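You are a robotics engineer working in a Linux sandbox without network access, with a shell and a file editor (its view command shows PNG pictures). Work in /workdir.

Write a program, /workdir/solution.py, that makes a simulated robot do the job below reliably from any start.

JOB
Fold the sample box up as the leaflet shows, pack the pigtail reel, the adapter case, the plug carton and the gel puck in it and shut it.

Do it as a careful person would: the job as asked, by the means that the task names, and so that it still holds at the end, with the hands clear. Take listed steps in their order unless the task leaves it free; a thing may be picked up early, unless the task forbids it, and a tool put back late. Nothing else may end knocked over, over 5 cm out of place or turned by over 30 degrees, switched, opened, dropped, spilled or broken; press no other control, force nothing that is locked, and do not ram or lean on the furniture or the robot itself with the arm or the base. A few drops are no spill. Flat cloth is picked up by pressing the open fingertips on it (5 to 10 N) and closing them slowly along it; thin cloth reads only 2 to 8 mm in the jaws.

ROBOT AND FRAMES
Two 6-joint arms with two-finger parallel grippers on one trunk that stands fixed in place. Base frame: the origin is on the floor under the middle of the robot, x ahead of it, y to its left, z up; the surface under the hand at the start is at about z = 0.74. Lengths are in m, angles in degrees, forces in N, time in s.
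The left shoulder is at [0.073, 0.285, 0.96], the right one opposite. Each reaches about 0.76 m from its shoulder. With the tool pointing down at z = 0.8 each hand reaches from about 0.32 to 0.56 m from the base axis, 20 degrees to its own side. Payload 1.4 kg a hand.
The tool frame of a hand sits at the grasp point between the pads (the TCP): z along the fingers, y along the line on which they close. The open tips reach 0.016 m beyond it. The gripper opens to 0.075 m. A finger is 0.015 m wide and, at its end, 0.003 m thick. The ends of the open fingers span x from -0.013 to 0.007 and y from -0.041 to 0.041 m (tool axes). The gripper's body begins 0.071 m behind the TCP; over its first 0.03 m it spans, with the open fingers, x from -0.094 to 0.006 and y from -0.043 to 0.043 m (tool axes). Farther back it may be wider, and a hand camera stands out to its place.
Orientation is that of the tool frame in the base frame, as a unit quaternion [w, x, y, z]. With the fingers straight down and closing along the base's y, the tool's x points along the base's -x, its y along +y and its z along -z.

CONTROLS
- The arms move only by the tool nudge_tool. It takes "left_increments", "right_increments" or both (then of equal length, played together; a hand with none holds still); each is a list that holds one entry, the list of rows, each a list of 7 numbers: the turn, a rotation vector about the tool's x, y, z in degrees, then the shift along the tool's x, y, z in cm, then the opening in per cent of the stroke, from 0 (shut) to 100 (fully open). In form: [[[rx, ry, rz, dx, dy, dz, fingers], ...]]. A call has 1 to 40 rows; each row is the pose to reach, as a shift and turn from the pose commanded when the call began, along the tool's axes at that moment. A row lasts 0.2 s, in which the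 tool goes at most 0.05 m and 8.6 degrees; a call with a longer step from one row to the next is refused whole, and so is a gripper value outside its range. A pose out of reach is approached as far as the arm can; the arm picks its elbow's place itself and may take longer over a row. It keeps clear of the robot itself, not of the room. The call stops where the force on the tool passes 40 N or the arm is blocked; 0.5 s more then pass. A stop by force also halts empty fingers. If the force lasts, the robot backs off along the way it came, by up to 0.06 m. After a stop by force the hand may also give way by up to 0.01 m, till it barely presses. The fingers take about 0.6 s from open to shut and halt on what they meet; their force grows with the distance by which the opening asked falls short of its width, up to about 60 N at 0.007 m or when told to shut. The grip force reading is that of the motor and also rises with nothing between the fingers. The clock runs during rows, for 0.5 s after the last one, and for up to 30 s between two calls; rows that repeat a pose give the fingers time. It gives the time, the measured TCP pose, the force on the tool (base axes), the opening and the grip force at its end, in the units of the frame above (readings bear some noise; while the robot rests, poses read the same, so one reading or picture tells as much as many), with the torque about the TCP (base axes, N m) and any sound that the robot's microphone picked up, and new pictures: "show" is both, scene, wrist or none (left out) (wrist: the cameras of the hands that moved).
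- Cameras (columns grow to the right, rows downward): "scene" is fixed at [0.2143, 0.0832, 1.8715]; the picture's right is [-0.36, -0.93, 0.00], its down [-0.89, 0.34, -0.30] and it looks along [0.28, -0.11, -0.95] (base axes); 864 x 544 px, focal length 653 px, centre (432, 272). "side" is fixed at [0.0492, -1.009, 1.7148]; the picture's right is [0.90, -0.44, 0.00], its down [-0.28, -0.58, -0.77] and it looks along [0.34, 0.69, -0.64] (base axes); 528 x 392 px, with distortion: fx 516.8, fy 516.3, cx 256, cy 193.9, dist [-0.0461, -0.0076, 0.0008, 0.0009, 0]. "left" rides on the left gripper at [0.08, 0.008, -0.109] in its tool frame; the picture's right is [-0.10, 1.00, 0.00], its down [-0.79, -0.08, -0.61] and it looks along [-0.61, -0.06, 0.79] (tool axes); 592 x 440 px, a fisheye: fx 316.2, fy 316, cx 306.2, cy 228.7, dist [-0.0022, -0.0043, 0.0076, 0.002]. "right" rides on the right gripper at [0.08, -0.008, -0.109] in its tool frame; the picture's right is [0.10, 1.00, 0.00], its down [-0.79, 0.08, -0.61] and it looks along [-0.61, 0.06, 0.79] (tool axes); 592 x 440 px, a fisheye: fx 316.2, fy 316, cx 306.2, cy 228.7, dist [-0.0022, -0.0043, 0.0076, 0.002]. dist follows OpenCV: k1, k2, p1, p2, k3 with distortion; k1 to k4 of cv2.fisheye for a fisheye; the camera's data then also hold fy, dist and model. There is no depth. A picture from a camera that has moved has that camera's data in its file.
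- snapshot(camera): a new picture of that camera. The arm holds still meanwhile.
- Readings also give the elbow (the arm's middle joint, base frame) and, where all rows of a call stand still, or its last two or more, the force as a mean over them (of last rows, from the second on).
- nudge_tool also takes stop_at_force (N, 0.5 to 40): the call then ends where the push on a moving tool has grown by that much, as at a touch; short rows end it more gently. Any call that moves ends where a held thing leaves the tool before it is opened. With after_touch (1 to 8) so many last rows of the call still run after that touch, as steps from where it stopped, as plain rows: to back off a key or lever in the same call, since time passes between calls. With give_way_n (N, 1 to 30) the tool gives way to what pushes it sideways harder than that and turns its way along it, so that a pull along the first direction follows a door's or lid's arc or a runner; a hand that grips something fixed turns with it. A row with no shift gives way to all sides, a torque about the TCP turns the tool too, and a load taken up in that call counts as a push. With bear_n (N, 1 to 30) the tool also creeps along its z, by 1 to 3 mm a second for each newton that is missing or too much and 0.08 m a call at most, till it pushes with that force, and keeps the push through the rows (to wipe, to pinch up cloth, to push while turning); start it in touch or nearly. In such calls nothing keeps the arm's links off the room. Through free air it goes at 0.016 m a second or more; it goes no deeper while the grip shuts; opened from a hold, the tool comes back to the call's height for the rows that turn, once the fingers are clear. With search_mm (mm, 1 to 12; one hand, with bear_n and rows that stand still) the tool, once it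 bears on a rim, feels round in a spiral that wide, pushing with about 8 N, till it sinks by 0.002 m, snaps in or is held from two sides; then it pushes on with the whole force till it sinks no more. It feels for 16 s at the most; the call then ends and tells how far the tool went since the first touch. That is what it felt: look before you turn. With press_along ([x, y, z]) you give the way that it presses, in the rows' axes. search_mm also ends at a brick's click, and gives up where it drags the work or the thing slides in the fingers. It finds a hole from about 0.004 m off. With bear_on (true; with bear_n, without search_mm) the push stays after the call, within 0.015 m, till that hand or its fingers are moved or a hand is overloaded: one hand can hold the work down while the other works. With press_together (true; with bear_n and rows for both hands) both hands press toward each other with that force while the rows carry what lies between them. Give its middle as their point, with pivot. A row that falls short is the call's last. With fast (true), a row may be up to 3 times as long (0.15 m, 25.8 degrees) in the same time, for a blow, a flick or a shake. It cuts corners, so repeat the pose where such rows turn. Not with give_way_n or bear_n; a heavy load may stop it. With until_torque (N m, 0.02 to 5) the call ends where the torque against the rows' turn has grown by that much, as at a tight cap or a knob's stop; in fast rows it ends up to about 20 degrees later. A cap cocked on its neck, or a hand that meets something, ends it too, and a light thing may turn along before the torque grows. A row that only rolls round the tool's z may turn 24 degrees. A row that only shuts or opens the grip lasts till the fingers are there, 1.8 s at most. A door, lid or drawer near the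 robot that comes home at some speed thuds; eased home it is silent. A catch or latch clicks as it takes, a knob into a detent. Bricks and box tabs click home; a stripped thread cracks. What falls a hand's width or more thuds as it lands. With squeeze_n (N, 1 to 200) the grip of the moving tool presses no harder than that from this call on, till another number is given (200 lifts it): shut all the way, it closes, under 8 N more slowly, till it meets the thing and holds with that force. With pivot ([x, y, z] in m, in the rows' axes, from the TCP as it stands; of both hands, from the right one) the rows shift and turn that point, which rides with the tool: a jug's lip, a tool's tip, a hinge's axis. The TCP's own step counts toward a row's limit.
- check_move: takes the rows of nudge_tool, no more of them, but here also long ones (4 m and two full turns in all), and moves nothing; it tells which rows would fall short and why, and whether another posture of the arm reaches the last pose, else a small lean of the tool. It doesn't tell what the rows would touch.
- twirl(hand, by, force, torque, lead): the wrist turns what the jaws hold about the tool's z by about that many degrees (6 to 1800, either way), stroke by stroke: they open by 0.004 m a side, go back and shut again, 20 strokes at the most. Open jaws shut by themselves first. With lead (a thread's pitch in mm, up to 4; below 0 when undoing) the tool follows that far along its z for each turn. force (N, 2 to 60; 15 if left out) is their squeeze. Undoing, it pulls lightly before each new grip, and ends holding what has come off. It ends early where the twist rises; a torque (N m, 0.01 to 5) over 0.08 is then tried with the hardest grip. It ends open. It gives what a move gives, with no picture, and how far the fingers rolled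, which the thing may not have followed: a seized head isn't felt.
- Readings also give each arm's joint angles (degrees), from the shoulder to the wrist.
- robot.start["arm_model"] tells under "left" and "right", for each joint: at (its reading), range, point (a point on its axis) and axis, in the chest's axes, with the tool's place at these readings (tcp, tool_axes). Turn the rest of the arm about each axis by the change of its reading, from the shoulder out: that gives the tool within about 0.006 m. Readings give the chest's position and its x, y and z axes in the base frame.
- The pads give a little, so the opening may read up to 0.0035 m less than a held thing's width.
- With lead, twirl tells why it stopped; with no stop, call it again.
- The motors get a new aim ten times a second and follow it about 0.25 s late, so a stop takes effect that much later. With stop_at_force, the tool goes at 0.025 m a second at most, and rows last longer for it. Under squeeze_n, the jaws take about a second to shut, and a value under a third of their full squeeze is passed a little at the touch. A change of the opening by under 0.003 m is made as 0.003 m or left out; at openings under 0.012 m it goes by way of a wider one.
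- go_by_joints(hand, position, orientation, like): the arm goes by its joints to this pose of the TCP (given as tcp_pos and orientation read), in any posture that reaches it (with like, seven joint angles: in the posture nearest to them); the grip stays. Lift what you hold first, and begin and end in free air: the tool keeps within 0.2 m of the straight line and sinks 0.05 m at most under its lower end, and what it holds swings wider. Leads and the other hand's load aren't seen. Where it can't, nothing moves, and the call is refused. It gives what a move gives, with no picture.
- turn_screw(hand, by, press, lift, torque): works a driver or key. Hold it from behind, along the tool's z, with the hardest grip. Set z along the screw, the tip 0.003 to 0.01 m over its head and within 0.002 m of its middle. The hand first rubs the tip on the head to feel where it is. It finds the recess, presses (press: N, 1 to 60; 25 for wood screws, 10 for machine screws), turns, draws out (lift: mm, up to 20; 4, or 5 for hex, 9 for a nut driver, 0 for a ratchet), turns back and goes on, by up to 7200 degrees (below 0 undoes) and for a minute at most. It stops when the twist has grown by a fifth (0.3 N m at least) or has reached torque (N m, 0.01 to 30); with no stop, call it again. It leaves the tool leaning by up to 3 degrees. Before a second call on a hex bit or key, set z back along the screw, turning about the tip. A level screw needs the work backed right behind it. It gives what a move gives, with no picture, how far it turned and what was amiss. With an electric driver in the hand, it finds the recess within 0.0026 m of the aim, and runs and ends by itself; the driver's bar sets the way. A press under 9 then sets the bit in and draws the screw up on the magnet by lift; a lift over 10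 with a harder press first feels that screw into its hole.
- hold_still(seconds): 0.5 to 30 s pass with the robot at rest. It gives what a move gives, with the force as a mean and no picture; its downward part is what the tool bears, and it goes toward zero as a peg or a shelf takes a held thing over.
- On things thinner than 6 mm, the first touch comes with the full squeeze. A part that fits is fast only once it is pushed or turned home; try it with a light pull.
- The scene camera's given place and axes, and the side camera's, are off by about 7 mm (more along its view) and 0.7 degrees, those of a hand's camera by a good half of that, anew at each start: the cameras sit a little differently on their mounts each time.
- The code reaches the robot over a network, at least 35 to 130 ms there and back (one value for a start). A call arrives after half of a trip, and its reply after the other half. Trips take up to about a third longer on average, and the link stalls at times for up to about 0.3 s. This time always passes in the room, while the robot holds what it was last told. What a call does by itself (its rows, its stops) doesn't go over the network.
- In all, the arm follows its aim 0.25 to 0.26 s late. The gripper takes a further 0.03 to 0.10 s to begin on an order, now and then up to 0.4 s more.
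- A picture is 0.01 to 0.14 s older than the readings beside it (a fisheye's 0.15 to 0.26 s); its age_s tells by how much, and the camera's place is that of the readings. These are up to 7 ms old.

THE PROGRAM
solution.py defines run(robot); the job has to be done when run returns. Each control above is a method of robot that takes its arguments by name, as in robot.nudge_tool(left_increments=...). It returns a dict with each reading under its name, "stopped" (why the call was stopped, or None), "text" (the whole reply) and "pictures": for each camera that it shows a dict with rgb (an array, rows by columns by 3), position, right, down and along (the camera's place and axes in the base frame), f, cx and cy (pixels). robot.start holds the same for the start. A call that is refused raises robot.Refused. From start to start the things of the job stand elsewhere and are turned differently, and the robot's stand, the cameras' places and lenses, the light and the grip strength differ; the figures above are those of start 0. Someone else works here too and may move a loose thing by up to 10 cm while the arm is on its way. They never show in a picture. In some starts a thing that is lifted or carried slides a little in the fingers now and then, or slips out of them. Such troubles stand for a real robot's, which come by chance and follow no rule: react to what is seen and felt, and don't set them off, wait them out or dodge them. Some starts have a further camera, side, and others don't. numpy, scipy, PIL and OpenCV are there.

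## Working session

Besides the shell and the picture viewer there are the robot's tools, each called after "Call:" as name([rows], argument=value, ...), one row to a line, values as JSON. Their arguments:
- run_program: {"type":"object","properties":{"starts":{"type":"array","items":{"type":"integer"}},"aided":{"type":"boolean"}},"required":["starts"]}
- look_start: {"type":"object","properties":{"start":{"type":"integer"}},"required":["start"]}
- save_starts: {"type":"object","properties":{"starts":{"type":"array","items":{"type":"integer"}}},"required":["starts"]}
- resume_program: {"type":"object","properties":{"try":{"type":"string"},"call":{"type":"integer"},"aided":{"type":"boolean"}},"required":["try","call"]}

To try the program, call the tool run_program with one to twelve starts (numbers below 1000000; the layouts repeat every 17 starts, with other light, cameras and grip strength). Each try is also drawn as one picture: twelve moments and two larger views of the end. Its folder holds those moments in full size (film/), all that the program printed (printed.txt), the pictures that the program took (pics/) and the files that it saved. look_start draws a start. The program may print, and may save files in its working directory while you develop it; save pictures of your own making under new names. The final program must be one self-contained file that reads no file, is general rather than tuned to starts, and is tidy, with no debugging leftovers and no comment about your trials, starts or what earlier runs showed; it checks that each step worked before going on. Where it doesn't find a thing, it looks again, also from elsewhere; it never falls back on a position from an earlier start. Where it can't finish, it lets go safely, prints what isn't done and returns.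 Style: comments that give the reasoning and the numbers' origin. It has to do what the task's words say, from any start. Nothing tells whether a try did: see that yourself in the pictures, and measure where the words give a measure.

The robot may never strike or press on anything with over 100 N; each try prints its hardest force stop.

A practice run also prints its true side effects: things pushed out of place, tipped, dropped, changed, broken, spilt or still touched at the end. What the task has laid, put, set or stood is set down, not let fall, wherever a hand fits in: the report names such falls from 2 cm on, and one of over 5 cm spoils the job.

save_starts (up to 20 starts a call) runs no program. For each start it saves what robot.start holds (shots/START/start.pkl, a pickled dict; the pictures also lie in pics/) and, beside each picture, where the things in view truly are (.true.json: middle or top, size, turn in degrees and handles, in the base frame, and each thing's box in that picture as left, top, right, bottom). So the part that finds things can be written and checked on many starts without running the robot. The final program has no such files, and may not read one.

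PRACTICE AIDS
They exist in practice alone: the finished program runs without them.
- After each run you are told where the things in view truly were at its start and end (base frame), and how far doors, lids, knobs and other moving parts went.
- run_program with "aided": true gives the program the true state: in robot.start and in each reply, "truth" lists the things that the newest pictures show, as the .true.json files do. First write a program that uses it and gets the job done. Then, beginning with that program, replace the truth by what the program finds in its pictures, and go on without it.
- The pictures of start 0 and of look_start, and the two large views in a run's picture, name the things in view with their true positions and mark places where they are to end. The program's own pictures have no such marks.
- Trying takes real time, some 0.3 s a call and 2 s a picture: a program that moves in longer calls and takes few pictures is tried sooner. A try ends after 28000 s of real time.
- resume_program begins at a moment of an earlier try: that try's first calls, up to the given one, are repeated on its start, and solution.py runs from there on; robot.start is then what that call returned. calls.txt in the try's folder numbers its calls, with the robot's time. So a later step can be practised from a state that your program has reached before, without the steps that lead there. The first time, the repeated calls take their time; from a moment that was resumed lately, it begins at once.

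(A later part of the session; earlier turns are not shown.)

```bash
cd /workdir; cat src/a_geom.py src/b_vision.py
```

```text
from collections import namedtuple

import cv2
import numpy as np
from scipy.spatial.transform import Rotation

# ---------------------------------------------------------------- geometry
# Lengths are in m, angles in degrees, poses are 4 x 4 matrices.

TABLE = 0.74
HANDS = ("left", "right")
OTHER = {"left": "right", "right": "left"}
SIDE = {"left": 1, "right": -1}  # the sign of y at that hand's shoulder
X, Y, UP = np.eye(3)
ZERO = np.zeros(3)


def sin(a):
    return np.sin(np.radians(a))


def cos(a):
    return np.cos(np.radians(a))


def unit(v):
    return np.asarray(v, float) / np.linalg.norm(v)


def wrap(a, period=360):
    return (a + period / 2) % period - period / 2


def turn(vector):
    """Rotation matrix of a rotation vector."""
    return cv2.Rodrigues(np.radians(np.asarray(vector, float)))[0]


def turn_of(R):
    return np.degrees(Rotation.from_matrix(R[:3, :3]).as_rotvec())


def pose(R=np.eye(3), p=ZERO):
    T = np.eye(4)
    T[:3, :3], T[:3, 3] = R, p
    return T


def shift(p):
    return pose(p=p)


def inv(T):
    return pose(T[:3, :3].T, -T[:3, :3].T @ T[:3, 3])


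def apply(T, points):
    return np.asarray(points) @ T[:3, :3].T + T[:3, 3]


def about(point, vector):
    """The motion that turns by a rotation vector about a point."""
    R = turn(vector)
    return pose(R, point - R @ point)


def on_table(x, y, yaw):
    return pose(turn(yaw * UP), [x, y, TABLE])


def yaw_of(T):
    return np.degrees(np.arctan2(T[1, 0], T[0, 0]))


def between(A, B, t):
    return pose(A[:3, :3] @ turn(t * turn_of(inv(A) @ B)), (1 - t) * A[:3, 3] + t * B[:3, 3])


# ---------------------------------------------------------------- the arms
# Link lengths and joint ranges are those of robot.start["arm_model"], in closed form.

LOW = np.array([-148, -88, 2, -88, 2, -118.0])
HIGH = np.array([173, 118, 175, 88, 178, 118.0])
UPPER, FORE, KINK, NECK = 0.264, 0.2523, 13.76, 0.074
WRIST = np.array([-0.044, 0, -0.1664])  # where the last two axes meet, in the tool frame
TIP = np.array([0.001, 0, 0.016])  # the middle of the fingers' ends
STROKE = 0.075


def shoulder(hand):
    return np.array([0.06, 0.3 * SIDE[hand], 0.96])


def links(hand, q):
    """Shoulder, elbow, forearm's end, wrist, the axes of the neck between them, tool pose."""
    s = -SIDE[hand]
    A = turn(s * q[0] * UP)
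    S = shoulder(hand) + 0.02 * A[:, 0]
    E = S + UPPER * A @ turn(q[1] * Y)[:, 2]
    F = E + FORE * A @ turn((q[1] + q[2] - KINK) * Y)[:, 2]
    N = A @ turn((q[1] + q[2] + q[3]) * Y)
    W = F + NECK * N[:, 2]
    R = N @ turn(s * (q[4] - 90) * X) @ turn(s * q[5] * UP)
    return S, E, F, W, N, pose(R, W - R @ WRIST)


def tool_at(hand, q):
    return links(hand, q)[-1]


def joints(hand, T):
    """Joint angles for a tool pose, and how far the tightest is from its limit (< 0: out of reach)."""
    s = -SIDE[hand]
    W = apply(T, WRIST) - shoulder(hand)
    az = np.arctan2(W[1], W[0])
    M = turn(-np.degrees(az) * UP) @ T[:3, :3]
    pitch = np.arctan2(M[0, 2], M[2, 2]) % (2 * np.pi)
    r = np.hypot(W[0], W[1]) - 0.02 - NECK * np.sin(pitch)
    z = W[2] - NECK * np.cos(pitch)
    d = np.hypot(r, z)
    bend = np.arccos(np.clip((d * d - UPPER**2 - FORE**2) / (2 * UPPER * FORE), -1, 1))
    q2 = np.arctan2(r, z) - np.arctan2(FORE * np.sin(bend), UPPER + FORE * np.cos(bend))
    q3 = bend + np.radians(KINK)
    q5 = np.pi / 2 + s * np.arcsin(np.clip(-M[1, 2], -1, 1))
    q = np.degrees([s * az, q2, q3, pitch - q2 - q3, q5, s * np.arctan2(M[1, 0], M[1, 1])])
    return q, min((q - LOW).min(), (HIGH - q).min(), (UPPER + FORE - d) * 1000)


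def torques(hand, q, point, force):
    """Joint torques that make a point of the tool push with this force."""
    s = -SIDE[hand]
    S, E, F, W, N, T = links(hand, q)
    axes = np.array([s * UP, N[:, 1], N[:, 1], N[:, 1], s * N[:, 0], s * T[:3, 2]])
    return np.cross(axes, apply(T, point) - [shoulder(hand), S, E, F, W, W]) @ force


def finger(side, gap):
    """The end of one finger's pad, in the tool frame."""
    return TIP + side * gap / 2 * Y


def tool(z, camera, place, point=TIP):
    """The tool pose with the fingers along z, the camera towards `camera` and `point` at `place`."""
    z = unit(z)
    x = unit(camera - z * (z @ camera))
    R = np.c_[x, np.cross(z, x), z]
    return pose(R, place - R @ point)


# ---------------------------------------------------------------- cameras

def camera_pose(pic):
    return pose(np.c_[pic["right"], pic["down"], pic["along"]], pic["position"])


def project(pic, P):
    """Pixels of points given in the camera's frame."""
    x, y, z = P[..., 0], P[..., 1], P[..., 2]
    if pic.get("model") == "fisheye":
        r = np.hypot(x, y) + 1e-12
        t = np.arctan2(r, z)
        scale = t * np.polyval([*pic["dist"][::-1], 1], t * t) / r
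        a, b = x * scale, y * scale
    else:
        a, b = x / np.maximum(z, 1e-6), y / np.maximum(z, 1e-6)
        if "dist" in pic:
            k1, k2, p1, p2, k3 = pic["dist"]
            r2 = a * a + b * b
            scale = np.polyval([k3, k2, k1, 1], r2)
            a, b = (a * scale + 2 * p1 * a * b + p2 * (r2 + 2 * a * a),
                    b * scale + p1 * (r2 + 2 * b * b) + 2 * p2 * a * b)
    return np.stack([pic["f"] * a + pic["cx"], pic.get("fy", pic["f"]) * b + pic["cy"]], -1)


def sample(image, pixels):
    """Image values between pixels; the first pixel's middle is at (0.5, 0.5)."""
    q = np.clip(pixels - 0.5, -9, 9999).astype(np.float32)
    return cv2.remap(image, q[..., 0], q[..., 1], cv2.INTER_LINEAR)


def colours(pic):
    """Log red/green, log blue/green and log brightness, each less the mat's.

    Measuring against the teal mat takes out every camera's own cast and exposure."""
    if "colours" not in pic:
        log = np.log(pic["rgb"].astype(np.float32) + 12)
        c = np.dstack([log[..., 0] - log[..., 1], log[..., 2] - log[..., 1], log.mean(2)])
        mat = np.array([-0.36, 0.01, 4.95], np.float32)
        for reach in (0.16, 0.07):
            near = (abs(c[..., 0] - mat[0]) < reach) & (abs(c[..., 1] - mat[1]) < 0.7 * reach)
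            if near.sum() > 500:
                mat = np.median(c[near], 0)
        pic["colours"] = c - mat
    return pic["colours"]


def nudged(T, x):
    """A pose changed by three turns (degrees) and three shifts (mm) along its own axes."""
    return T @ pose(turn(x[:3]), x[3:6] / 1000)


def solve(residual, x, spread, scales, weight=1.0):
    """One robust Gauss-Newton step, with a prior of the given spread about zero."""
    r = residual(x)
    J = np.array([(residual(x + 0.01 * e) - r) / 0.01 for e in np.eye(len(x))]).T
    prior, step = 1 / np.asarray(spread, float) ** 2, np.zeros(len(x))
    for scale in scales:
        w = weight / (1 + ((r + J @ step) / scale) ** 2) / max(1.0, scale) ** 2
        step = -np.linalg.solve(J.T @ (J * w[:, None]) + np.diag(prior), J.T @ (w * r) + prior * x)
    return x + step


def steepest(profile, s):
    """Where each row of values rises most, between the positions s."""
    g = np.maximum(np.diff(profile, axis=1), 0) ** 2
    return (g * (s[..., 1:] + s[..., :-1]) / 2).sum(1) / (g.sum(1) + 1e-9)


def fit_mount(pic, M, gap):
    """The hand camera's true pose in the tool frame, from its given pose M and the fingers' outline.

    The mounts are some 4 mm off, more than the card is thick. The outline (mm) runs up a finger's
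    back, over its 2.75 mm end and down the flared side of its pad."""
    points, along = [], []
    for s in (-1, 1):
        corners = np.array([[6, 6.3, -4.7], [6, 2.75, 15.3], [6, 0, 15.3], [-5, 0, 15.3], [-22, 0, -4.7]])
        corners = (corners / 1000 + gap / 2 * Y) * [1, s, 1]
        stops = np.linspace(0.05, 0.85, 9), np.linspace(0.4, 0.6, 5), (0.3, 0.5, 0.7), np.linspace(0.15, 0.9, 7)
        for a, b, ts in zip(corners, corners[1:], stops):
            points += [a + (b - a) * t for t in ts]
            along += [s * unit(b - a)] * len(ts)
    points, half = np.array(points), len(points) // 2
    uv = project(pic, apply(inv(M), points))
    t = project(pic, apply(inv(M), points + 0.001 * np.array(along))) - uv
    normal = np.c_[-t[:, 1], t[:, 0]] / np.linalg.norm(t, axis=1)[:, None]
    grey = cv2.GaussianBlur(pic["rgb"].astype(np.float32).sum(2), (0, 0), 0.7)
    log = np.log(grey + 30)
    shifts = np.mgrid[-24:25, -24:25].reshape(2, -1).T[:, None]
    score = np.clip(sample(log, uv + shifts + 2 * normal) - sample(log, uv + shifts - 2 * normal), -0.5, 0.5)
    uv[:half] += shifts[score[:, :half].sum(1).argmax()]
    uv[half:] += shifts[score[:, half:].sum(1).argmax()]
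    s = np.arange(-3.5, 3.51, 0.5)
    profile = sample(grey, uv[:, None] + normal[:, None] * s[:, None])
    seen, clear = uv + normal * steepest(profile, s)[:, None], profile[:, -1] > 1.3 * profile[:, 0]

    def residual(x):
        return ((project(pic, apply(inv(nudged(M, x)), points)) - seen) * normal).sum(1)

    x = np.zeros(6)
    for scale in (20, 3, 1, 0.5, 0.4):
        x = solve(residual, x, [0.3] * 3 + [3] * 3, [scale], 4.0 * clear)
    return nudged(M, x), np.mean(clear & (abs(residual(x)) < 0.7))


# ---------------------------------------------------------------- the box
# Box frame: on the table under the base's middle, x along the long side, y towards the lid.
# The panels' outlines (mm) were measured in pictures of the flat blank.

CARD = 0.003


def make_panels():
    """name: (parent, a point on its crease, the crease's axis, outline in the flat blank)."""
    def mirrored(outline):
        return [(-x, y) for x, y in outline][::-1]

    def whole(half):
        return half + mirrored(half)

    P = {"base": ("", (0, 0), (0, 0), whole([(91.5, -76.5), (91.5, 76.5)]))}
    P["front"] = ("base", (0, -76.5), (-1, 0), whole([(93, -121.7), (93, -76.5)]))
    P["top"] = ("front", (0, -121.7), (-1, 0), whole([(88.6, -128.4), (88.6, -121.7)]))
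    P["inner"] = ("top", (0, -128.4), (-1, 0), whole(
        [(33, -171.2), (34.5, -174.1), (66.1, -174.1), (67.6, -171.2), (85.8, -171.2), (88.6, -128.4)]))
    P["back"] = ("base", (0, 76.5), (1, 0), whole([(91.4, 76.5), (91.4, 121.3)]))
    P["lid"] = ("back", (0, 121.3), (1, 0), whole([(87, 121.3), (87, 264.5)]))
    P["flap"] = ("lid", (0, 264.5), (1, 0), whole([(82.5, 264.5), (70.2, 301.3)]))
    for s, flip in ((1, list), (-1, mirrored)):
        P["side", s] = ("base", (91.5 * s, 0), (0, -s), flip(
            [(91.5, -73.2), (136.5, -73.2), (136.5, 73.2), (91.5, 73.2)]))
        P["ear", s, -1] = (("side", s), (0, -73.2), (-1, 0), flip(
            [(94.9, -131.7), (124.6, -131.7), (134.6, -111.9), (134.6, -73.2), (94.9, -73.2)]))
        P["ear", s, 1] = (("side", s), (0, 73.2), (1, 0), flip(
            [(94.9, 73.2), (134.6, 73.2), (134.6, 105.5), (124.5, 125.7), (94.9, 125.7)]))
        P["wing", s] = ("lid", (87 * s, 0), (0, -s), flip(
            [(87, 127.2), (100, 132.8), (112, 146.4), (123.9, 168.4), (123.9, 243.5), (87, 258.2)]))
    slot = [(32.2, -72.1), (32.2, -67.5), (68.7, -67.5), (68.7, -72.1)]
    return ({name: (parent, np.array([*pivot, 1.5]) / 1000, np.array([*axis, 0.0]), np.array(outline) / 1000)
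             for name, (parent, pivot, axis, outline) in P.items()},
            [np.array(slot) / 1000, np.array(mirrored(slot)) / 1000])


PANELS, SLOTS = make_panels()


def frames(angles):
    """Where each panel has gone from its place in the flat blank, at these crease angles."""
    F = {"": np.eye(4)}
    for name, (parent, pivot, axis, _) in PANELS.items():
        F[name] = F[parent] @ about(pivot, axis * angles.get(name, 0.0))
    del F[""]
    return F


def inside(outline, p):
    a, b = outline[None], np.roll(outline, -1, 0)[None]
    x, y = p[:, None, 0], p[:, None, 1]
    crosses = (a[..., 1] > y) != (b[..., 1] > y)
    crosses &= x < a[..., 0] + (y - a[..., 1]) * (b[..., 0] - a[..., 0]) / (b[..., 1] - a[..., 1] + 1e-15)
    return crosses.sum(1) % 2 == 1


def rim_points(step=0.005):
    """Points round every panel and slot: the panel's number, the point and the way out of the card."""
    rows = []
    for k, outline in [(k, p[3]) for k, p in enumerate(PANELS.values())] + [(0, slot) for slot in SLOTS]:
        for a, b in zip(outline, np.roll(outline, -1, 0)):
            n, t = round(np.linalg.norm(b - a) / step), unit(b - a)
            rows += [(k, *(a + (b - a) * (i + 0.5) / n), CARD / 2, t[1], -t[0], 0) for i in range(n)]
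    rows = np.array(rows)
    return rows[:, 0].astype(int), rows[:, 1:4], rows[:, 4:]


RIM = rim_points()


def placed(F, panel, P):
    M = np.array(list(F.values()))[panel]
    return np.einsum("nij,nj->ni", M[:, :3, :3], P) + M[:, :3, 3]


def first_hit(F, eye, rays):
    """The multiple of each ray at which it first meets the card (inf: never)."""
    nearest = np.full(len(rays), np.inf)
    for name, T in F.items():
        o, d = apply(inv(T), eye), rays @ T[:3, :3]
        for face in (0, CARD):
            t = (face - o[2]) / np.where(abs(d[:, 2]) < 1e-9, 1e-9, d[:, 2])
            p = o[:2] + t[:, None] * d[:, :2]
            hit = (t > 0) & (t < nearest) & inside(PANELS[name][3], p)
            if name == "base":
                hit &= ~inside(SLOTS[0], p) & ~inside(SLOTS[1], p)
            nearest[hit] = t[hit]
    return nearest


def silhouette(pic, C, angles):
    """The rim points that a camera at C (box frame) sees against the mat, with pixels, normals and distances."""
    panel, P, out = RIM
    F, eye, Ci = frames(angles), C[:3, 3], inv(C)
    R = np.array(list(F.values()))[panel, :3, :3]
    out, up = np.einsum("nij,nj->ni", R, out), R[:, :, 2]
    along, view = np.cross(up, out), placed(F, panel, P) - eye
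    distance = np.linalg.norm(view, axis=1)
    # Of a cut edge that faces the camera the far corner makes the outline, else the near one.
    corner = np.sign((up * view).sum(1)) * np.where((out * view).sum(1) < 0, 1, -1)
    P = P + np.outer(corner * CARD / 2, UP)
    points = placed(F, panel, P)
    beside = np.cross(view, along)
    beside *= (np.sign((beside * out).sum(1)) / (np.linalg.norm(beside, axis=1) + 1e-9))[:, None]
    uv = project(pic, apply(Ci, points))
    t = project(pic, apply(Ci, points + 0.001 * along)) - uv
    normal = np.c_[t[:, 1], -t[:, 0]] / (np.linalg.norm(t, axis=1)[:, None] + 1e-9)
    normal *= np.sign(((project(pic, apply(Ci, points + 0.001 * beside)) - uv) * normal).sum(1))[:, None]
    size = np.array(pic["rgb"].shape[1::-1])
    k = np.flatnonzero((uv > 4).all(1) & (uv < size - 4).all(1) & (apply(Ci, points)[:, 2] > 0.01))
    past = points[k] + beside[k] * np.maximum(0.0022, 2.5 * distance[k] / pic["f"])[:, None]
    k = k[np.isinf(first_hit(F, eye, past - eye))]
    return panel[k], P[k], uv[k], normal[k], distance[k]


def card_edges(pic, uv, normal, reach):
    """How far along each normal brown card gives way to teal mat, and where it does so at all."""
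    rgb = pic["rgb"].astype(np.float32)
    s = np.arange(-reach.max() - 4, reach.max() + 4.01, 0.5)
    line = sample(rgb, uv[:, None] + normal[:, None] * s[:, None])
    warm = line[..., 0] - line[..., 2]
    tone, i = warm / (line.sum(2) + 30), np.arange(8, len(s) - 8)
    card = np.max([tone[:, i - k] for k in (4, 6, 8)], 0) > 0.09
    mat = np.min([tone[:, i + k] for k in (3, 5, 7)], 0) < -0.05
    drop = tone[:, i - 3] - tone[:, i + 3] + tone[:, i - 1] - tone[:, i + 1]
    far = abs(s[i]) / reach[:, None]
    score = np.where(card & mat & (far <= 1), drop * (1 - 0.5 * far**2), 0)
    window = i[score.argmax(1)][:, None] + np.arange(-6, 7)
    return steepest(-np.take_along_axis(warm, window, 1), s[window]), score.max(1) > 0.12


class Estimate:
    """A Kalman filter over all that the pictures tell, in degrees and mm.

    A joint stands some degrees off its reading: by a fixed offset, and by a play that changes
    as it moves. The scene camera's mount, the box's pose and its creases make up the rest."""

    FIXED = {"left": np.arange(0, 6), "right": np.arange(6, 12)}
    PLAY = {"left": np.arange(12, 18), "right": np.arange(18, 24)}
    SCENE, BOX = np.arange(24, 30), np.arange(30, 36)
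    CREASE = {name: 35 + k for k, name in enumerate(PANELS) if k}
    PLAY_SPREAD = 0.4

    def __init__(self):
        self.x, self.origin = np.zeros(50), np.eye(4)
        self.P = np.diag(np.r_[[1.5, 1.5, 2, 2.5, 2, 2] * 2, [self.PLAY_SPREAD] * 12,
                               0.5, 0.5, 0.5, 5, 5, 10, [1] * 6, [0.1] * 14] ** 2)

    def offsets(self, hand, x=None):
        x = self.x if x is None else x
        return x[self.FIXED[hand]] + x[self.PLAY[hand]]

    def box(self, x=None):
        return nudged(self.origin, (self.x if x is None else x)[self.BOX])

    def angles(self, x=None):
        return {name: (self.x if x is None else x)[k] for name, k in self.CREASE.items()}

    def camera(self, pic, x=None):
        if "hand" in pic:
            return tool_at(pic["hand"], pic["joints"] + self.offsets(pic["hand"], x)) @ pic["mount"]
        return nudged(camera_pose(pic), (self.x if x is None else x)[self.SCENE])

    def reset(self, k, value, spread):
        self.x[k], self.P[k], self.P[:, k] = value, 0, 0
        self.P[k, k] = np.square(spread)

    def expect(self, crease, angle, spread):
        self.reset(self.CREASE[crease], angle, spread)

    def put_box(self, T, mm, degrees, lying=True):
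        self.origin = on_table(*T[:2, 3], yaw_of(T)) if lying else T
        self.reset(self.BOX, 0, [0.25, 0.25, degrees, mm, mm, 0.4] if lying else [degrees] * 3 + [mm] * 3)

    def box_touched(self, mm=2.0, degrees=1.0):
        self.P[self.BOX, self.BOX] += np.square([0, 0, degrees, mm, mm, 0])

    def arm_moved(self, hand, travel):
        """The play is taken to be a new one after the joints have turned by some 20 degrees."""
        k, keep = self.PLAY[hand], np.exp(-0.2 - travel / 20)
        self.x[k] *= keep
        self.P[k] *= keep
        self.P[:, k] *= keep
        self.P[k, k] += (1 - keep**2) * self.PLAY_SPREAD**2

    def spread(self, crease):
        return np.sqrt(self.P[self.CREASE[crease], self.CREASE[crease]])

    def update(self, pic):
        """Fits the card's outline in a picture; gives the number of points that fit on each panel."""
        def view(x):
            return inv(self.box(x)) @ self.camera(pic, x)

        def pixels(x):
            return project(pic, apply(inv(view(x)), placed(frames(self.angles(x)), panel, P)))

        used = np.r_[np.r_[self.FIXED[pic["hand"]], self.PLAY[pic["hand"]]] if "hand" in pic else self.SCENE, 30:50]
        x, prior, fitted = self.x, np.linalg.inv(self.P), dict.fromkeys(PANELS, 0)
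        for widest in (48, 32, 20, 12, 6, 3, 3):
            panel, P, uv, normal, distance = silhouette(pic, view(x), self.angles(x))
            if len(uv) < 10:
                return fitted
            J = np.zeros((len(uv), len(x)))
            for k in used:
                J[:, k] = ((pixels(x + 0.01 * (np.arange(len(x)) == k)) - uv) * normal).sum(1) / 0.01
            reach = np.clip(3 * np.sqrt((J @ self.P * J).sum(1)), 3, widest)
            offset, found = card_edges(pic, uv, normal, reach)
            # Half a pixel and 0.3 mm of model error; neighbours share theirs, so six points count as one.
            noise, step = np.hypot(0.5, 0.0003 * pic["f"] / distance), np.zeros(len(x))
            for t in np.linspace(1, 0, 5):
                scale = np.maximum(noise, reach / 8 * 4**t)
                weight = found / (1 + ((offset - J @ step) / scale) ** 2) / scale**2 / 6
                information = J.T @ (J * weight[:, None]) + prior
                step = np.linalg.solve(information, J.T @ (weight * offset) + prior @ (self.x - x))
            x = x + step
        good = found & (abs(offset - J @ step) < 2 * noise)
        if good.sum() < max(15, 0.5 * found.sum()):
            return fitted
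        self.x, self.P = x, np.linalg.inv(information)
        return dict(zip(PANELS, np.bincount(panel[good], minlength=len(PANELS))))


# ---------------------------------------------------------------- finding things on the table

CELL = 0.002
GRID = np.stack(np.meshgrid(np.arange(0.05, 0.9, CELL), np.arange(-0.66, 0.66, CELL), indexing="ij"), -1)


def from_above(pic, camera, height):
    """The picture's colours laid out on the level plane at this height over the table."""
    P = apply(inv(camera), np.dstack([GRID, np.full(GRID.shape[:2], TABLE + height)]))
    uv = project(pic, P)
    uv[P[..., 2] < 0.3 * np.linalg.norm(P, axis=2)] = -9
    return sample(colours(pic), uv)


def find_blank(pic, camera):
    """The flat blank's rough pose from a picture that shows most of it, or None."""
    a, b, _ = np.moveaxis(from_above(pic, camera, CARD)[::2, ::2], -1, 0)
    card, mat = (a > 0.42) & (a < 0.75) & (b < -0.14) & (b > -0.5), (np.hypot(a, b) < 0.12) & (a != 0)
    evidence = np.pad(card.astype(np.float32) - mat, 80)
    best = (0.5, None)
    for yaw in range(-180, 180, 4):
        stamp = np.zeros((161, 161), np.float32)
        for *_, outline in PANELS.values():
            cv2.fillPoly(stamp, [np.int32((outline @ turn(yaw * UP)[:2, :2].T)[:, ::-1] / (2 * CELL) + 80.5)], 1)
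        _, score, _, (j, i) = cv2.minMaxLoc(cv2.matchTemplate(evidence, stamp, cv2.TM_CCORR) / stamp.sum())
        if score > best[0]:
            best = (score, on_table(*GRID[2 * i, 2 * j], yaw))
    return best[1]


class Item:
    """A thing to pack: its size (no width: round), a test for its colour, the area that colour covers."""

    def __init__(self, name, length, width, height, colour, area):
        self.name, self.length, self.width, self.height = name, length, width or length, height
        self.round, self.colour, self.area = not width, colour, area
        ring = ([(cos(a), sin(a)) for a in range(0, 360, 10)] if self.round else [(1, 1), (-1, 1), (-1, -1), (1, -1)])
        self.corners = np.array([(x * length / 2, y * self.width / 2, z) for x, y in ring for z in (0, height)])
        self.pose, self.packed = None, False


def make_items():
    """Sizes were measured in pictures; the colour tests take log red/green and log blue/green less the mat's."""
    return [Item("pigtail reel", 0.054, 0, 0.020, lambda a, b: (a > 0.2) & (a < 0.48) & (b < -0.42), 10e-4),
            Item("adapter case", 0.068, 0.046, 0.020, lambda a, b: (a < -0.12) & (b < -0.2), 15e-4),
            Item("plug carton", 0.080, 0.036, 0.019, lambda a, b: (a < 0.22) & (b > 0.25), 13e-4),
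            Item("gel puck", 0.042, 0, 0.018, lambda a, b: (a > 0.76) & (b < -0.3), 9e-4)]


def item_outline(pic, item, P):
    """Points on the outline of an item at P in the camera's frame, their pixels and outward normals."""
    hull = cv2.convexHull(project(pic, apply(P, item.corners)).astype(np.float32), returnPoints=False)[:, 0]
    points, along = [], []
    for a, b in zip(item.corners[hull], item.corners[np.roll(hull, -1)]):
        n = max(1, round(np.linalg.norm(b - a) / 0.005))
        points += [a + (b - a) * (i + 0.5) / n for i in range(n)]
        along += [unit(b - a)] * n
    points = np.array(points)
    uv = project(pic, apply(P, points))
    t = project(pic, apply(P, points + 0.001 * np.array(along))) - uv
    normal = np.c_[t[:, 1], -t[:, 0]] / (np.linalg.norm(t, axis=1)[:, None] + 1e-9)
    return points, uv, normal * np.sign(((uv - uv.mean(0)) * normal).sum(1))[:, None]


def fit_item(pic, camera, item, T):
    """Refines an item's pose from its outline against the mat; gives it with the share of outline that fits."""
    a, b, _ = np.moveaxis(cv2.GaussianBlur(colours(pic), (0, 0), 0.7), -1, 0)
    off_mat, Ci, x = np.hypot(a, b), inv(camera), np.zeros(6)
    # Seen from close by, its size tells the item's height better than the arm's joints do.
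    tilt, height = (2, 8) if "hand" in pic else (0.3, 1)
    spread = [tilt, tilt, 0.01 if item.round else 25, 20, 20, height]
    pixels_per_mm = pic["f"] / np.linalg.norm(T[:3, 3] - camera[:3, 3]) / 1000
    for reach in np.maximum(np.array([14, 9, 5, 3, 2]) * pixels_per_mm, 2.5):
        points, uv, normal = item_outline(pic, item, Ci @ nudged(T, x))
        s = np.arange(-reach - 3, reach + 3.01, 0.5)
        line, i = sample(off_mat, uv[:, None] + normal[:, None] * s[:, None]), np.arange(6, len(s) - 6)
        edge = (line[:, i - 4] > 0.2) & (line[:, i + 6] < 0.11) & (line[:, i + 6] > 0)
        fall = np.minimum(line[:, i - 2], 0.32) - line[:, i + 2]
        score = np.where(edge, fall * (1 - 0.5 * (s[i] / reach) ** 2), 0)
        window, found = i[score.argmax(1)][:, None] + np.arange(-6, 4), score.max(1) > 0.04
        seen = uv + normal * steepest(-np.take_along_axis(line, window, 1), s[window])[:, None]

        def residual(x):
            return ((project(pic, apply(Ci @ nudged(T, x), points)) - seen) * normal).sum(1)

        x = solve(residual, x, spread, np.geomspace(reach / 2, max(0.8, reach / 6), 3), found)
    return nudged(T, x), np.mean(found & (abs(residual(x)) < max(2.0, 1.5 * pixels_per_mm)))


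def find_item(pic, camera, item):
    """Looks for an item lying on the mat anywhere in the picture; its pose or None."""
    a, b, _ = np.moveaxis(from_above(pic, camera, item.height), -1, 0)
    patches = cv2.morphologyEx(np.uint8(item.colour(a, b)), cv2.MORPH_CLOSE, np.ones((7, 7), np.uint8))
    count, labels, stats, _ = cv2.connectedComponentsWithStats(patches)
    best = (0.45, None)
    for k in range(1, count):
        if not 0.2 < stats[k, cv2.CC_STAT_AREA] * CELL**2 / item.area < 3.5:
            continue
        cells = GRID[labels == k]
        long = np.linalg.eigh(np.cov(cells.T))[1][:, 1]
        for extra in (0,) if item.round else (0, 60, -60):
            guess = on_table(*cells.mean(0), np.degrees(np.arctan2(long[1], long[0])) + extra)
            T, share = fit_item(pic, camera, item, guess)
            if share > best[0]:
                best = (share, T)
    return best[1]
```

```bash
cd /workdir; cat src/c_robot.py src/d_items.py
```

```text
# ---------------------------------------------------------------- moving the soft arms

class Trouble(Exception):
    """A step has not worked."""


# A leg of a move: where the tool is truly to go, the jaws' gap, the force that the point `at` is to
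# push with there, the length of a row, and the number of rows to stay on for.
Leg = namedtuple("Leg", "pose gap push step wait at", defaults=(None, ZERO, 0.02, 0, TIP))

STIFFNESS = np.array([80, 80, 80, 10, 10, 10.0])  # N m per radian, from how far the joints yield to a push
LAG = np.array([[-0.35, -1.35, -1.0, -0.9, -0.8, -0.6], [0.35, 1.0, 0.7, 0.8, 0.6, 0.6]])  # by friction, each way
SLACK = 0.125  # an arm 0.15 m from its command counts as blocked


def read_pose(reply, hand):
    return pose(Rotation.from_quat(np.roll(reply[hand + "_orientation"], -1)).as_matrix(), reply[hand + "_tcp_pos"])


def steps_between(A, B, length, degrees):
    D = inv(A) @ B
    return int(np.ceil(max(np.linalg.norm(D[:3, 3]) / length, np.linalg.norm(turn_of(D)) / degrees, 1e-3)))


class Arm:
    """Turns true poses and forces into rows that allow for the joints' offsets, friction and give."""

    def __init__(self, hand, start, estimate):
        self.hand, self.estimate = hand, estimate
        self.command = self.reading = read_pose(start, hand)
        self.gap = self.gap_read = start[hand + "_finger_gap"]
        self.push, self.lead, self.lag = ZERO, np.zeros(6), LAG
        self.aim = self.read_joints()
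        pic = start["pictures"][hand]
        self.given_mount = inv(self.reading) @ camera_pose(pic)
        self.mount, self.mount_fit = fit_mount(pic, self.given_mount, self.gap)

    def read_joints(self):
        return joints(self.hand, self.reading)[0]

    def true_joints(self):
        return self.read_joints() + self.estimate.offsets(self.hand)

    def pose(self):
        return tool_at(self.hand, self.true_joints())

    def aimed_pose(self):
        return tool_at(self.hand, self.aim + self.estimate.offsets(self.hand))

    def trim(self):
        """At rest in free air: learns from its miss how far each joint trails its command that way."""
        miss = self.aim - self.read_joints()
        self.lag = np.clip(self.lag + 0.7 * miss * (self.lead == self.lag), LAG - 0.8, LAG + 0.8)
        self.aim, self.lead = self.read_joints(), self.lead + miss

    def row(self, q, gap, push, at):
        """The pose to command so that the joints truly come to q."""
        before, self.aim = self.aim, q - self.estimate.offsets(self.hand)
        self.lead = np.clip(self.lead + 8 * (self.aim - before), *self.lag)
        give, plain = np.degrees(torques(self.hand, q, at, push) / STIFFNESS), tool_at(self.hand, self.aim)
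        for share in np.arange(1, 0, -0.05):
            T = tool_at(self.hand, np.clip(self.aim + self.lead + share * give, LOW + 2, HIGH - 2))
            if np.linalg.norm(T[:3, 3] - plain[:3, 3]) < SLACK:
                break
        self.gap, self.push = self.gap if gap is None else gap, push
        return T, self.gap

    def rows(self, legs):
        """Straight lines to legs that name a pose; a sweep of the joints to those that name six angles."""
        rows, last = [], self.command
        for leg in legs:
            q0, A, push = self.aim + self.estimate.offsets(self.hand), self.aimed_pose(), self.push
            if leg.pose.ndim == 1:
                n = max(steps_between(A, tool_at(self.hand, leg.pose), leg.step, 7), int(abs(leg.pose - q0).max() / 7))
                path = [q0 + (leg.pose - q0) * (i + 1) / n for i in range(n)]
            else:
                n = max(steps_between(A, leg.pose, leg.step, 6), int(np.linalg.norm(leg.push - push) / 4))
                path, margins = zip(*(joints(self.hand, between(A, leg.pose, (i + 1) / n)) for i in range(n)))
                if min(margins) < -4:
                    raise Trouble(f"a pose is out of the {self.hand} hand's reach")
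            for i, q in enumerate(path):
                T, gap = self.row(q, leg.gap, push + (leg.push - push) * (i + 1) / n, leg.at)
                parts = steps_between(last, T, 0.049, 8.5)  # the longest row allowed
                rows += [(between(last, T, (j + 1) / parts), gap) for j in range(parts)]
                last = T
            rows += rows[-1:] * leg.wait
        return rows


class Rig:
    """The robot with what is known of it and of the box."""

    def __init__(self, robot):
        self.robot, self.estimate = robot, Estimate()
        self.arms = {hand: Arm(hand, robot.start, self.estimate) for hand in HANDS}
        self.reply, self.items = robot.start, make_items()

    def call(self, control, **arguments):
        reply = getattr(self.robot, control)(**arguments)
        if "time" in reply:
            self.reply = reply
            for hand, arm in self.arms.items():
                before = arm.read_joints()
                arm.reading, arm.gap_read = read_pose(reply, hand), reply[hand + "_finger_gap"]
                travel = np.linalg.norm(arm.read_joints() - before)
                if travel > 0.3:
                    self.estimate.arm_moved(hand, travel)
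        return reply

    def move(self, legs, **options):
        """Plays each hand's legs together; raises Trouble where the robot stops them."""
        try:
            rows = {hand: self.arms[hand].rows(legs[hand]) for hand in legs}
            count = max(map(len, rows.values()))
            for hand in rows:
                rows[hand] += rows[hand][-1:] * (count - len(rows[hand]))
            for k in range(0, count, 40):
                arguments = {}
                for hand in rows:
                    arm, part = self.arms[hand], rows[hand][k:k + 40]
                    steps = [(inv(arm.command) @ T, min(100, 100 * gap / STROKE)) for T, gap in part]
                    arguments[hand + "_increments"] = [
                        [np.r_[turn_of(D), 100 * D[:3, 3], opening].tolist() for D, opening in steps]]
                    arm.command = part[-1][0]
                reply = self.call("nudge_tool", show="none", **arguments, **options)
                if reply["stopped"] or "out of reach" in reply["text"]:
                    for hand in rows:
                        self.arms[hand].command = self.arms[hand].reading
                    raise Trouble(reply["stopped"] or "an arm fell short of its pose")
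        except Trouble:
            for arm in map(self.arms.get, legs):
                arm.aim, arm.push, arm.lead = arm.read_joints(), ZERO, np.zeros(6)
            raise

    def go(self, hand, *legs, **options):
        self.move({hand: legs}, **options)

    def picture(self, camera, settle=True):
        """A fisheye's picture is up to 0.26 s old, so the arm first comes to rest."""
        if settle and camera in HANDS:
            self.call("hold_still", seconds=0.5)
        pic = dict(self.call("snapshot", camera=camera)["pictures"][camera])
        if camera in HANDS:
            arm = self.arms[camera]
            pic.update(hand=camera, mount=arm.mount, joints=joints(camera, camera_pose(pic) @ inv(arm.given_mount))[0])
        return pic

    def look(self, camera):
        return self.estimate.update(self.picture(camera))

    def place_of(self, panel="base", angles=()):
        """The motion that takes a panel from the flat blank to the table, with these creases changed."""
        return self.estimate.box() @ frames({**self.estimate.angles(), **dict(angles)})[panel]


# Corners of the gripper's body, of its wider rail, of the wrist and of the camera.
HULL = np.array([(x, s * y, z) for s in (-1, 1) for x, y, z in (
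    (-0.094, 0.043, -0.071), (0.006, 0.043, -0.071), (-0.094, 0.055, -0.1), (0.006, 0.055, -0.1),
    (-0.085, 0.04, -0.2), (0.0, 0.04, -0.2), (0.1, 0.02, -0.1))])


def ease(hand, poses):
    """The least room along these poses, in degrees to a joint's limit or in mm round the hand's body.

    Besides the table there is the robot's own beam, which reaches to x = 0.16 and up to z = 0.855."""
    def room(T):
        x, _, z = apply(T, HULL).T
        return min(joints(hand, T)[1] - 2, 1000 * min(z.min() - TABLE - 0.006, np.maximum(x - 0.17, z - 0.865).min()))

    return min(map(room, poses))


def easiest(hand, options, poses_of, cost=lambda option: 0):
    """The option whose poses leave 12 degrees of room, or come nearest to that, at the least cost."""
    score, best = max(((min(12, ease(hand, poses_of(o))) - cost(o), k) for k, o in enumerate(options)))
    if ease(hand, poses_of(options[best])) < 0:
        raise Trouble(f"the {hand} hand can't reach")
    return options[best]


def travel(rig, hand, T, gap=None, height=0.09):
    """Goes up to a height over the table, sweeps across by the joints and comes down to T."""
    def raised(T):
        return shift(max(0, TABLE + height - apply(T, TIP)[2]) * UP) @ T

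    up = Leg(raised(rig.arms[hand].aimed_pose()), step=0.035)
    rig.go(hand, up, Leg(joints(hand, raised(T))[0], gap, step=0.04), Leg(T, step=0.025))


def park(rig, hand, height=0.09):
    """Beside the work and out of the scene camera's view of it."""
    travel(rig, hand, tool([0.26, 0, -1], -X, [0.33, 0.33 * SIDE[hand], TABLE + 0.17]), STROKE, height)


def home_in(rig, hand, target, within=0.002):
    """Looks and corrects in free air until the fingertips stand at target(), which follows the estimate."""
    arm = rig.arms[hand]
    for _ in range(3):
        rig.look(hand)
        miss = np.linalg.norm(apply(arm.pose(), TIP) - apply(target(), TIP))
        if miss < within:
            return
        arm.trim()
        rig.go(hand, Leg(target()))


# ---------------------------------------------------------------- the four items

GENTLE = 8  # N: holds these light things and doesn't dent the carton


def own_hand(point):
    return "left" if point[1] > 0 else "right"


def spot(rig, pic, items):
    for item in items:
        T = find_item(pic, rig.estimate.camera(pic), item)
        if T is not None:
            item.pose = T


def search(rig, items):
    """Looks for the items from above, then with each hand's camera from several places."""
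    for item in items:
        item.pose = None
    for hand in HANDS:
        park(rig, hand)
    spot(rig, rig.picture("scene"), items)
    for x, y in ((0.3, 0.38), (0.45, 0.4), (0.46, 0.18), (0.3, 0.15)):
        for hand in HANDS:
            missing = [item for item in items if item.pose is None]
            if missing:
                place = np.array([x, y * SIDE[hand], TABLE + 0.2])
                outward = unit((place - shoulder(hand)) * [1, 1, 0])
                travel(rig, hand, tool(0.5 * outward - UP, -outward, place))
                spot(rig, rig.picture(hand), missing)
                park(rig, hand)
    for item in items:
        if item.pose is None:
            raise Trouble(f"the {item.name} can't be found")


def room_at(rig, points, but):
    """How far points on the table are from the rims of the other items."""
    others = [item for item in rig.items if item is not but and not item.packed]
    return min((np.linalg.norm(np.array(points)[:, :2] - item.pose[:2, 3], axis=1).min()
                - np.linalg.norm(item.corners[0, :2]) for item in others), default=1)


def plan_grasp(rig, hand, item, goal):
    """A grip across the item's width, in its own frame, that suits both where it lies and goal."""
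    def grip(option):
        yaw, lean, tilt = option
        R = turn(yaw * UP) @ turn(lean * Y) @ turn(tilt * X)
        return tool(-R[:, 2], R[:, 0], (0.005 + 0.006 * sin(abs(lean)) + item.width / 2 * sin(abs(tilt))) * UP)

    def cost(option):
        tips = [apply(item.pose @ grip(option), finger(s, STROKE)) for s in (-1, 1)]
        return abs(option[1]) / 6 + abs(option[2]) + max(0, 0.02 - room_at(rig, tips, item)) * 1000

    def poses(option):
        G = grip(option)
        return [shift(height * UP) @ T for T in (item.pose @ G, goal(G) @ G) for height in (0, 0.045)]

    yaws, tilts = (range(0, 360, 30), [0]) if item.round else ((0, 180), (0, -5, 5, -10, 10))
    return grip(easiest(hand, [(y, a, t) for y in yaws for a in range(-48, 49, 6) for t in tilts], poses, cost))


def holds(rig, hand, item):
    return -0.006 < rig.arms[hand].gap_read - item.width < 0.004


def pick(rig, hand, item, goal):
    """Takes the item where the hand's camera now sees it; gives the grip in the item's frame."""
    arm, G = rig.arms[hand], plan_grasp(rig, hand, item, goal)
    travel(rig, hand, shift(0.04 * UP) @ item.pose @ G, STROKE)
    for _ in range(5):
        pic = rig.picture(hand)
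        T = find_item(pic, rig.estimate.camera(pic), item)
        if T is None:
            raise Trouble(f"the {item.name} is no longer where it was")
        yaw = yaw_of(item.pose) + (0 if item.round else wrap(yaw_of(T) - yaw_of(item.pose), 180))
        before, item.pose = item.pose, pose(turn(yaw * UP), T[:3, 3])
        if np.linalg.norm(before[:3, 3] - T[:3, 3]) > 0.03 or abs(yaw - yaw_of(before)) > 15:
            G = plan_grasp(rig, hand, item, goal)
            travel(rig, hand, shift(0.04 * UP) @ item.pose @ G)
            continue
        above = shift(0.028 * UP) @ item.pose @ G
        if np.linalg.norm(apply(above, TIP) - apply(arm.pose(), TIP)) < 0.003:
            break
        arm.trim()
        rig.go(hand, Leg(above))
    rig.go(hand, Leg(item.pose @ G, step=0.008), Leg(item.pose @ G, 0, wait=7), squeeze_n=GENTLE)
    if not holds(rig, hand, item):
        raise Trouble(f"the {item.name} isn't in the jaws")
    return G


def set_aside(rig, item):
    """Moves an item out of the way of the folding, keeping it low."""
    hand = own_hand(item.pose[:3, 3])
    blank = np.concatenate([apply(rig.estimate.box(), RIM[1])[:, :2]])

    def badness(place):
        room = min(room_at(rig, [place], item), np.linalg.norm(blank - place, axis=1).min() + 0.02)
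        return 20 * max(0, 0.075 - room) + abs(place[0] - 0.36) + 0.3 * np.linalg.norm(place - item.pose[:2, 3])

    place = min((np.array([x, y * SIDE[hand]]) for x in np.arange(0.28, 0.5, 0.01) for y in (0.45, 0.48)), key=badness)

    def goal(G):
        """The item turned so that the hand's camera comes to face the robot."""
        return on_table(*place, 180 - yaw_of(G))

    G = pick(rig, hand, item, goal)
    A, B = item.pose @ G, goal(G) @ G
    height = 0.014 if room_at(rig, np.linspace(item.pose[:2, 3], place, 20), item) > 0.055 else 0.034
    item.pose = None
    rig.go(hand, Leg(shift(height * UP) @ A, step=0.008),
           Leg(joints(hand, shift(height * UP) @ B)[0], step=0.025), Leg(B, push=-2 * UP, step=0.006))
    if not holds(rig, hand, item):
        raise Trouble(f"the {item.name} has slipped")
    rig.go(hand, Leg(B, STROKE, wait=2), Leg(shift(0.05 * UP) @ B))
    item.pose = goal(G)


def slide_blank(rig, goal):
    """Draws the flat blank to goal with both hands: fingers grip card (0.8) better than the mat does (0.5)."""
    start = rig.estimate.box()
    swing = wrap(yaw_of(goal) - yaw_of(start))
    points = {hand: apply(inv(start), start[:3, 3] + turn(-swing / 2 * UP) @ (0.11 * SIDE[hand] * Y) + CARD * UP)
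              for hand in HANDS}

    def touching(hand, B, pitch, height=0.001):
        place = apply(B, points[hand]) + height * UP
        outward = unit((place - shoulder(hand)) * [1, 1, 0])
        return tool(outward * sin(pitch) - UP * cos(pitch) - 0.2 * SIDE[hand] * Y, -outward, place)

    pitch = {hand: easiest(hand, range(-10, 50, 4), lambda a: [touching(hand, B, a, 0.03) for B in (start, goal)],
                           lambda a: abs(a) / 6) for hand in HANDS}
    for hand in HANDS:
        travel(rig, hand, touching(hand, start, pitch[hand], 0.02), 0)
    start = rig.estimate.box()
    legs = {}
    for hand in HANDS:
        path = [touching(hand, between(start, goal, t), pitch[hand]) for t in np.linspace(0, 1, 13)]
        drag = unit(path[-1][:3, 3] - path[0][:3, 3])
        legs[hand] = [Leg(path[0], step=0.01), Leg(path[0], push=-10 * UP, wait=1),
                      *[Leg(T, push=4 * drag - 10 * UP, step=0.03) for T in path[1:]],
                      Leg(path[-1], push=-10 * UP, wait=1), Leg(path[-1]), Leg(shift(0.05 * UP) @ path[-1])]
    rig.move(legs)
    rig.estimate.put_box(goal, 12, 4)
```

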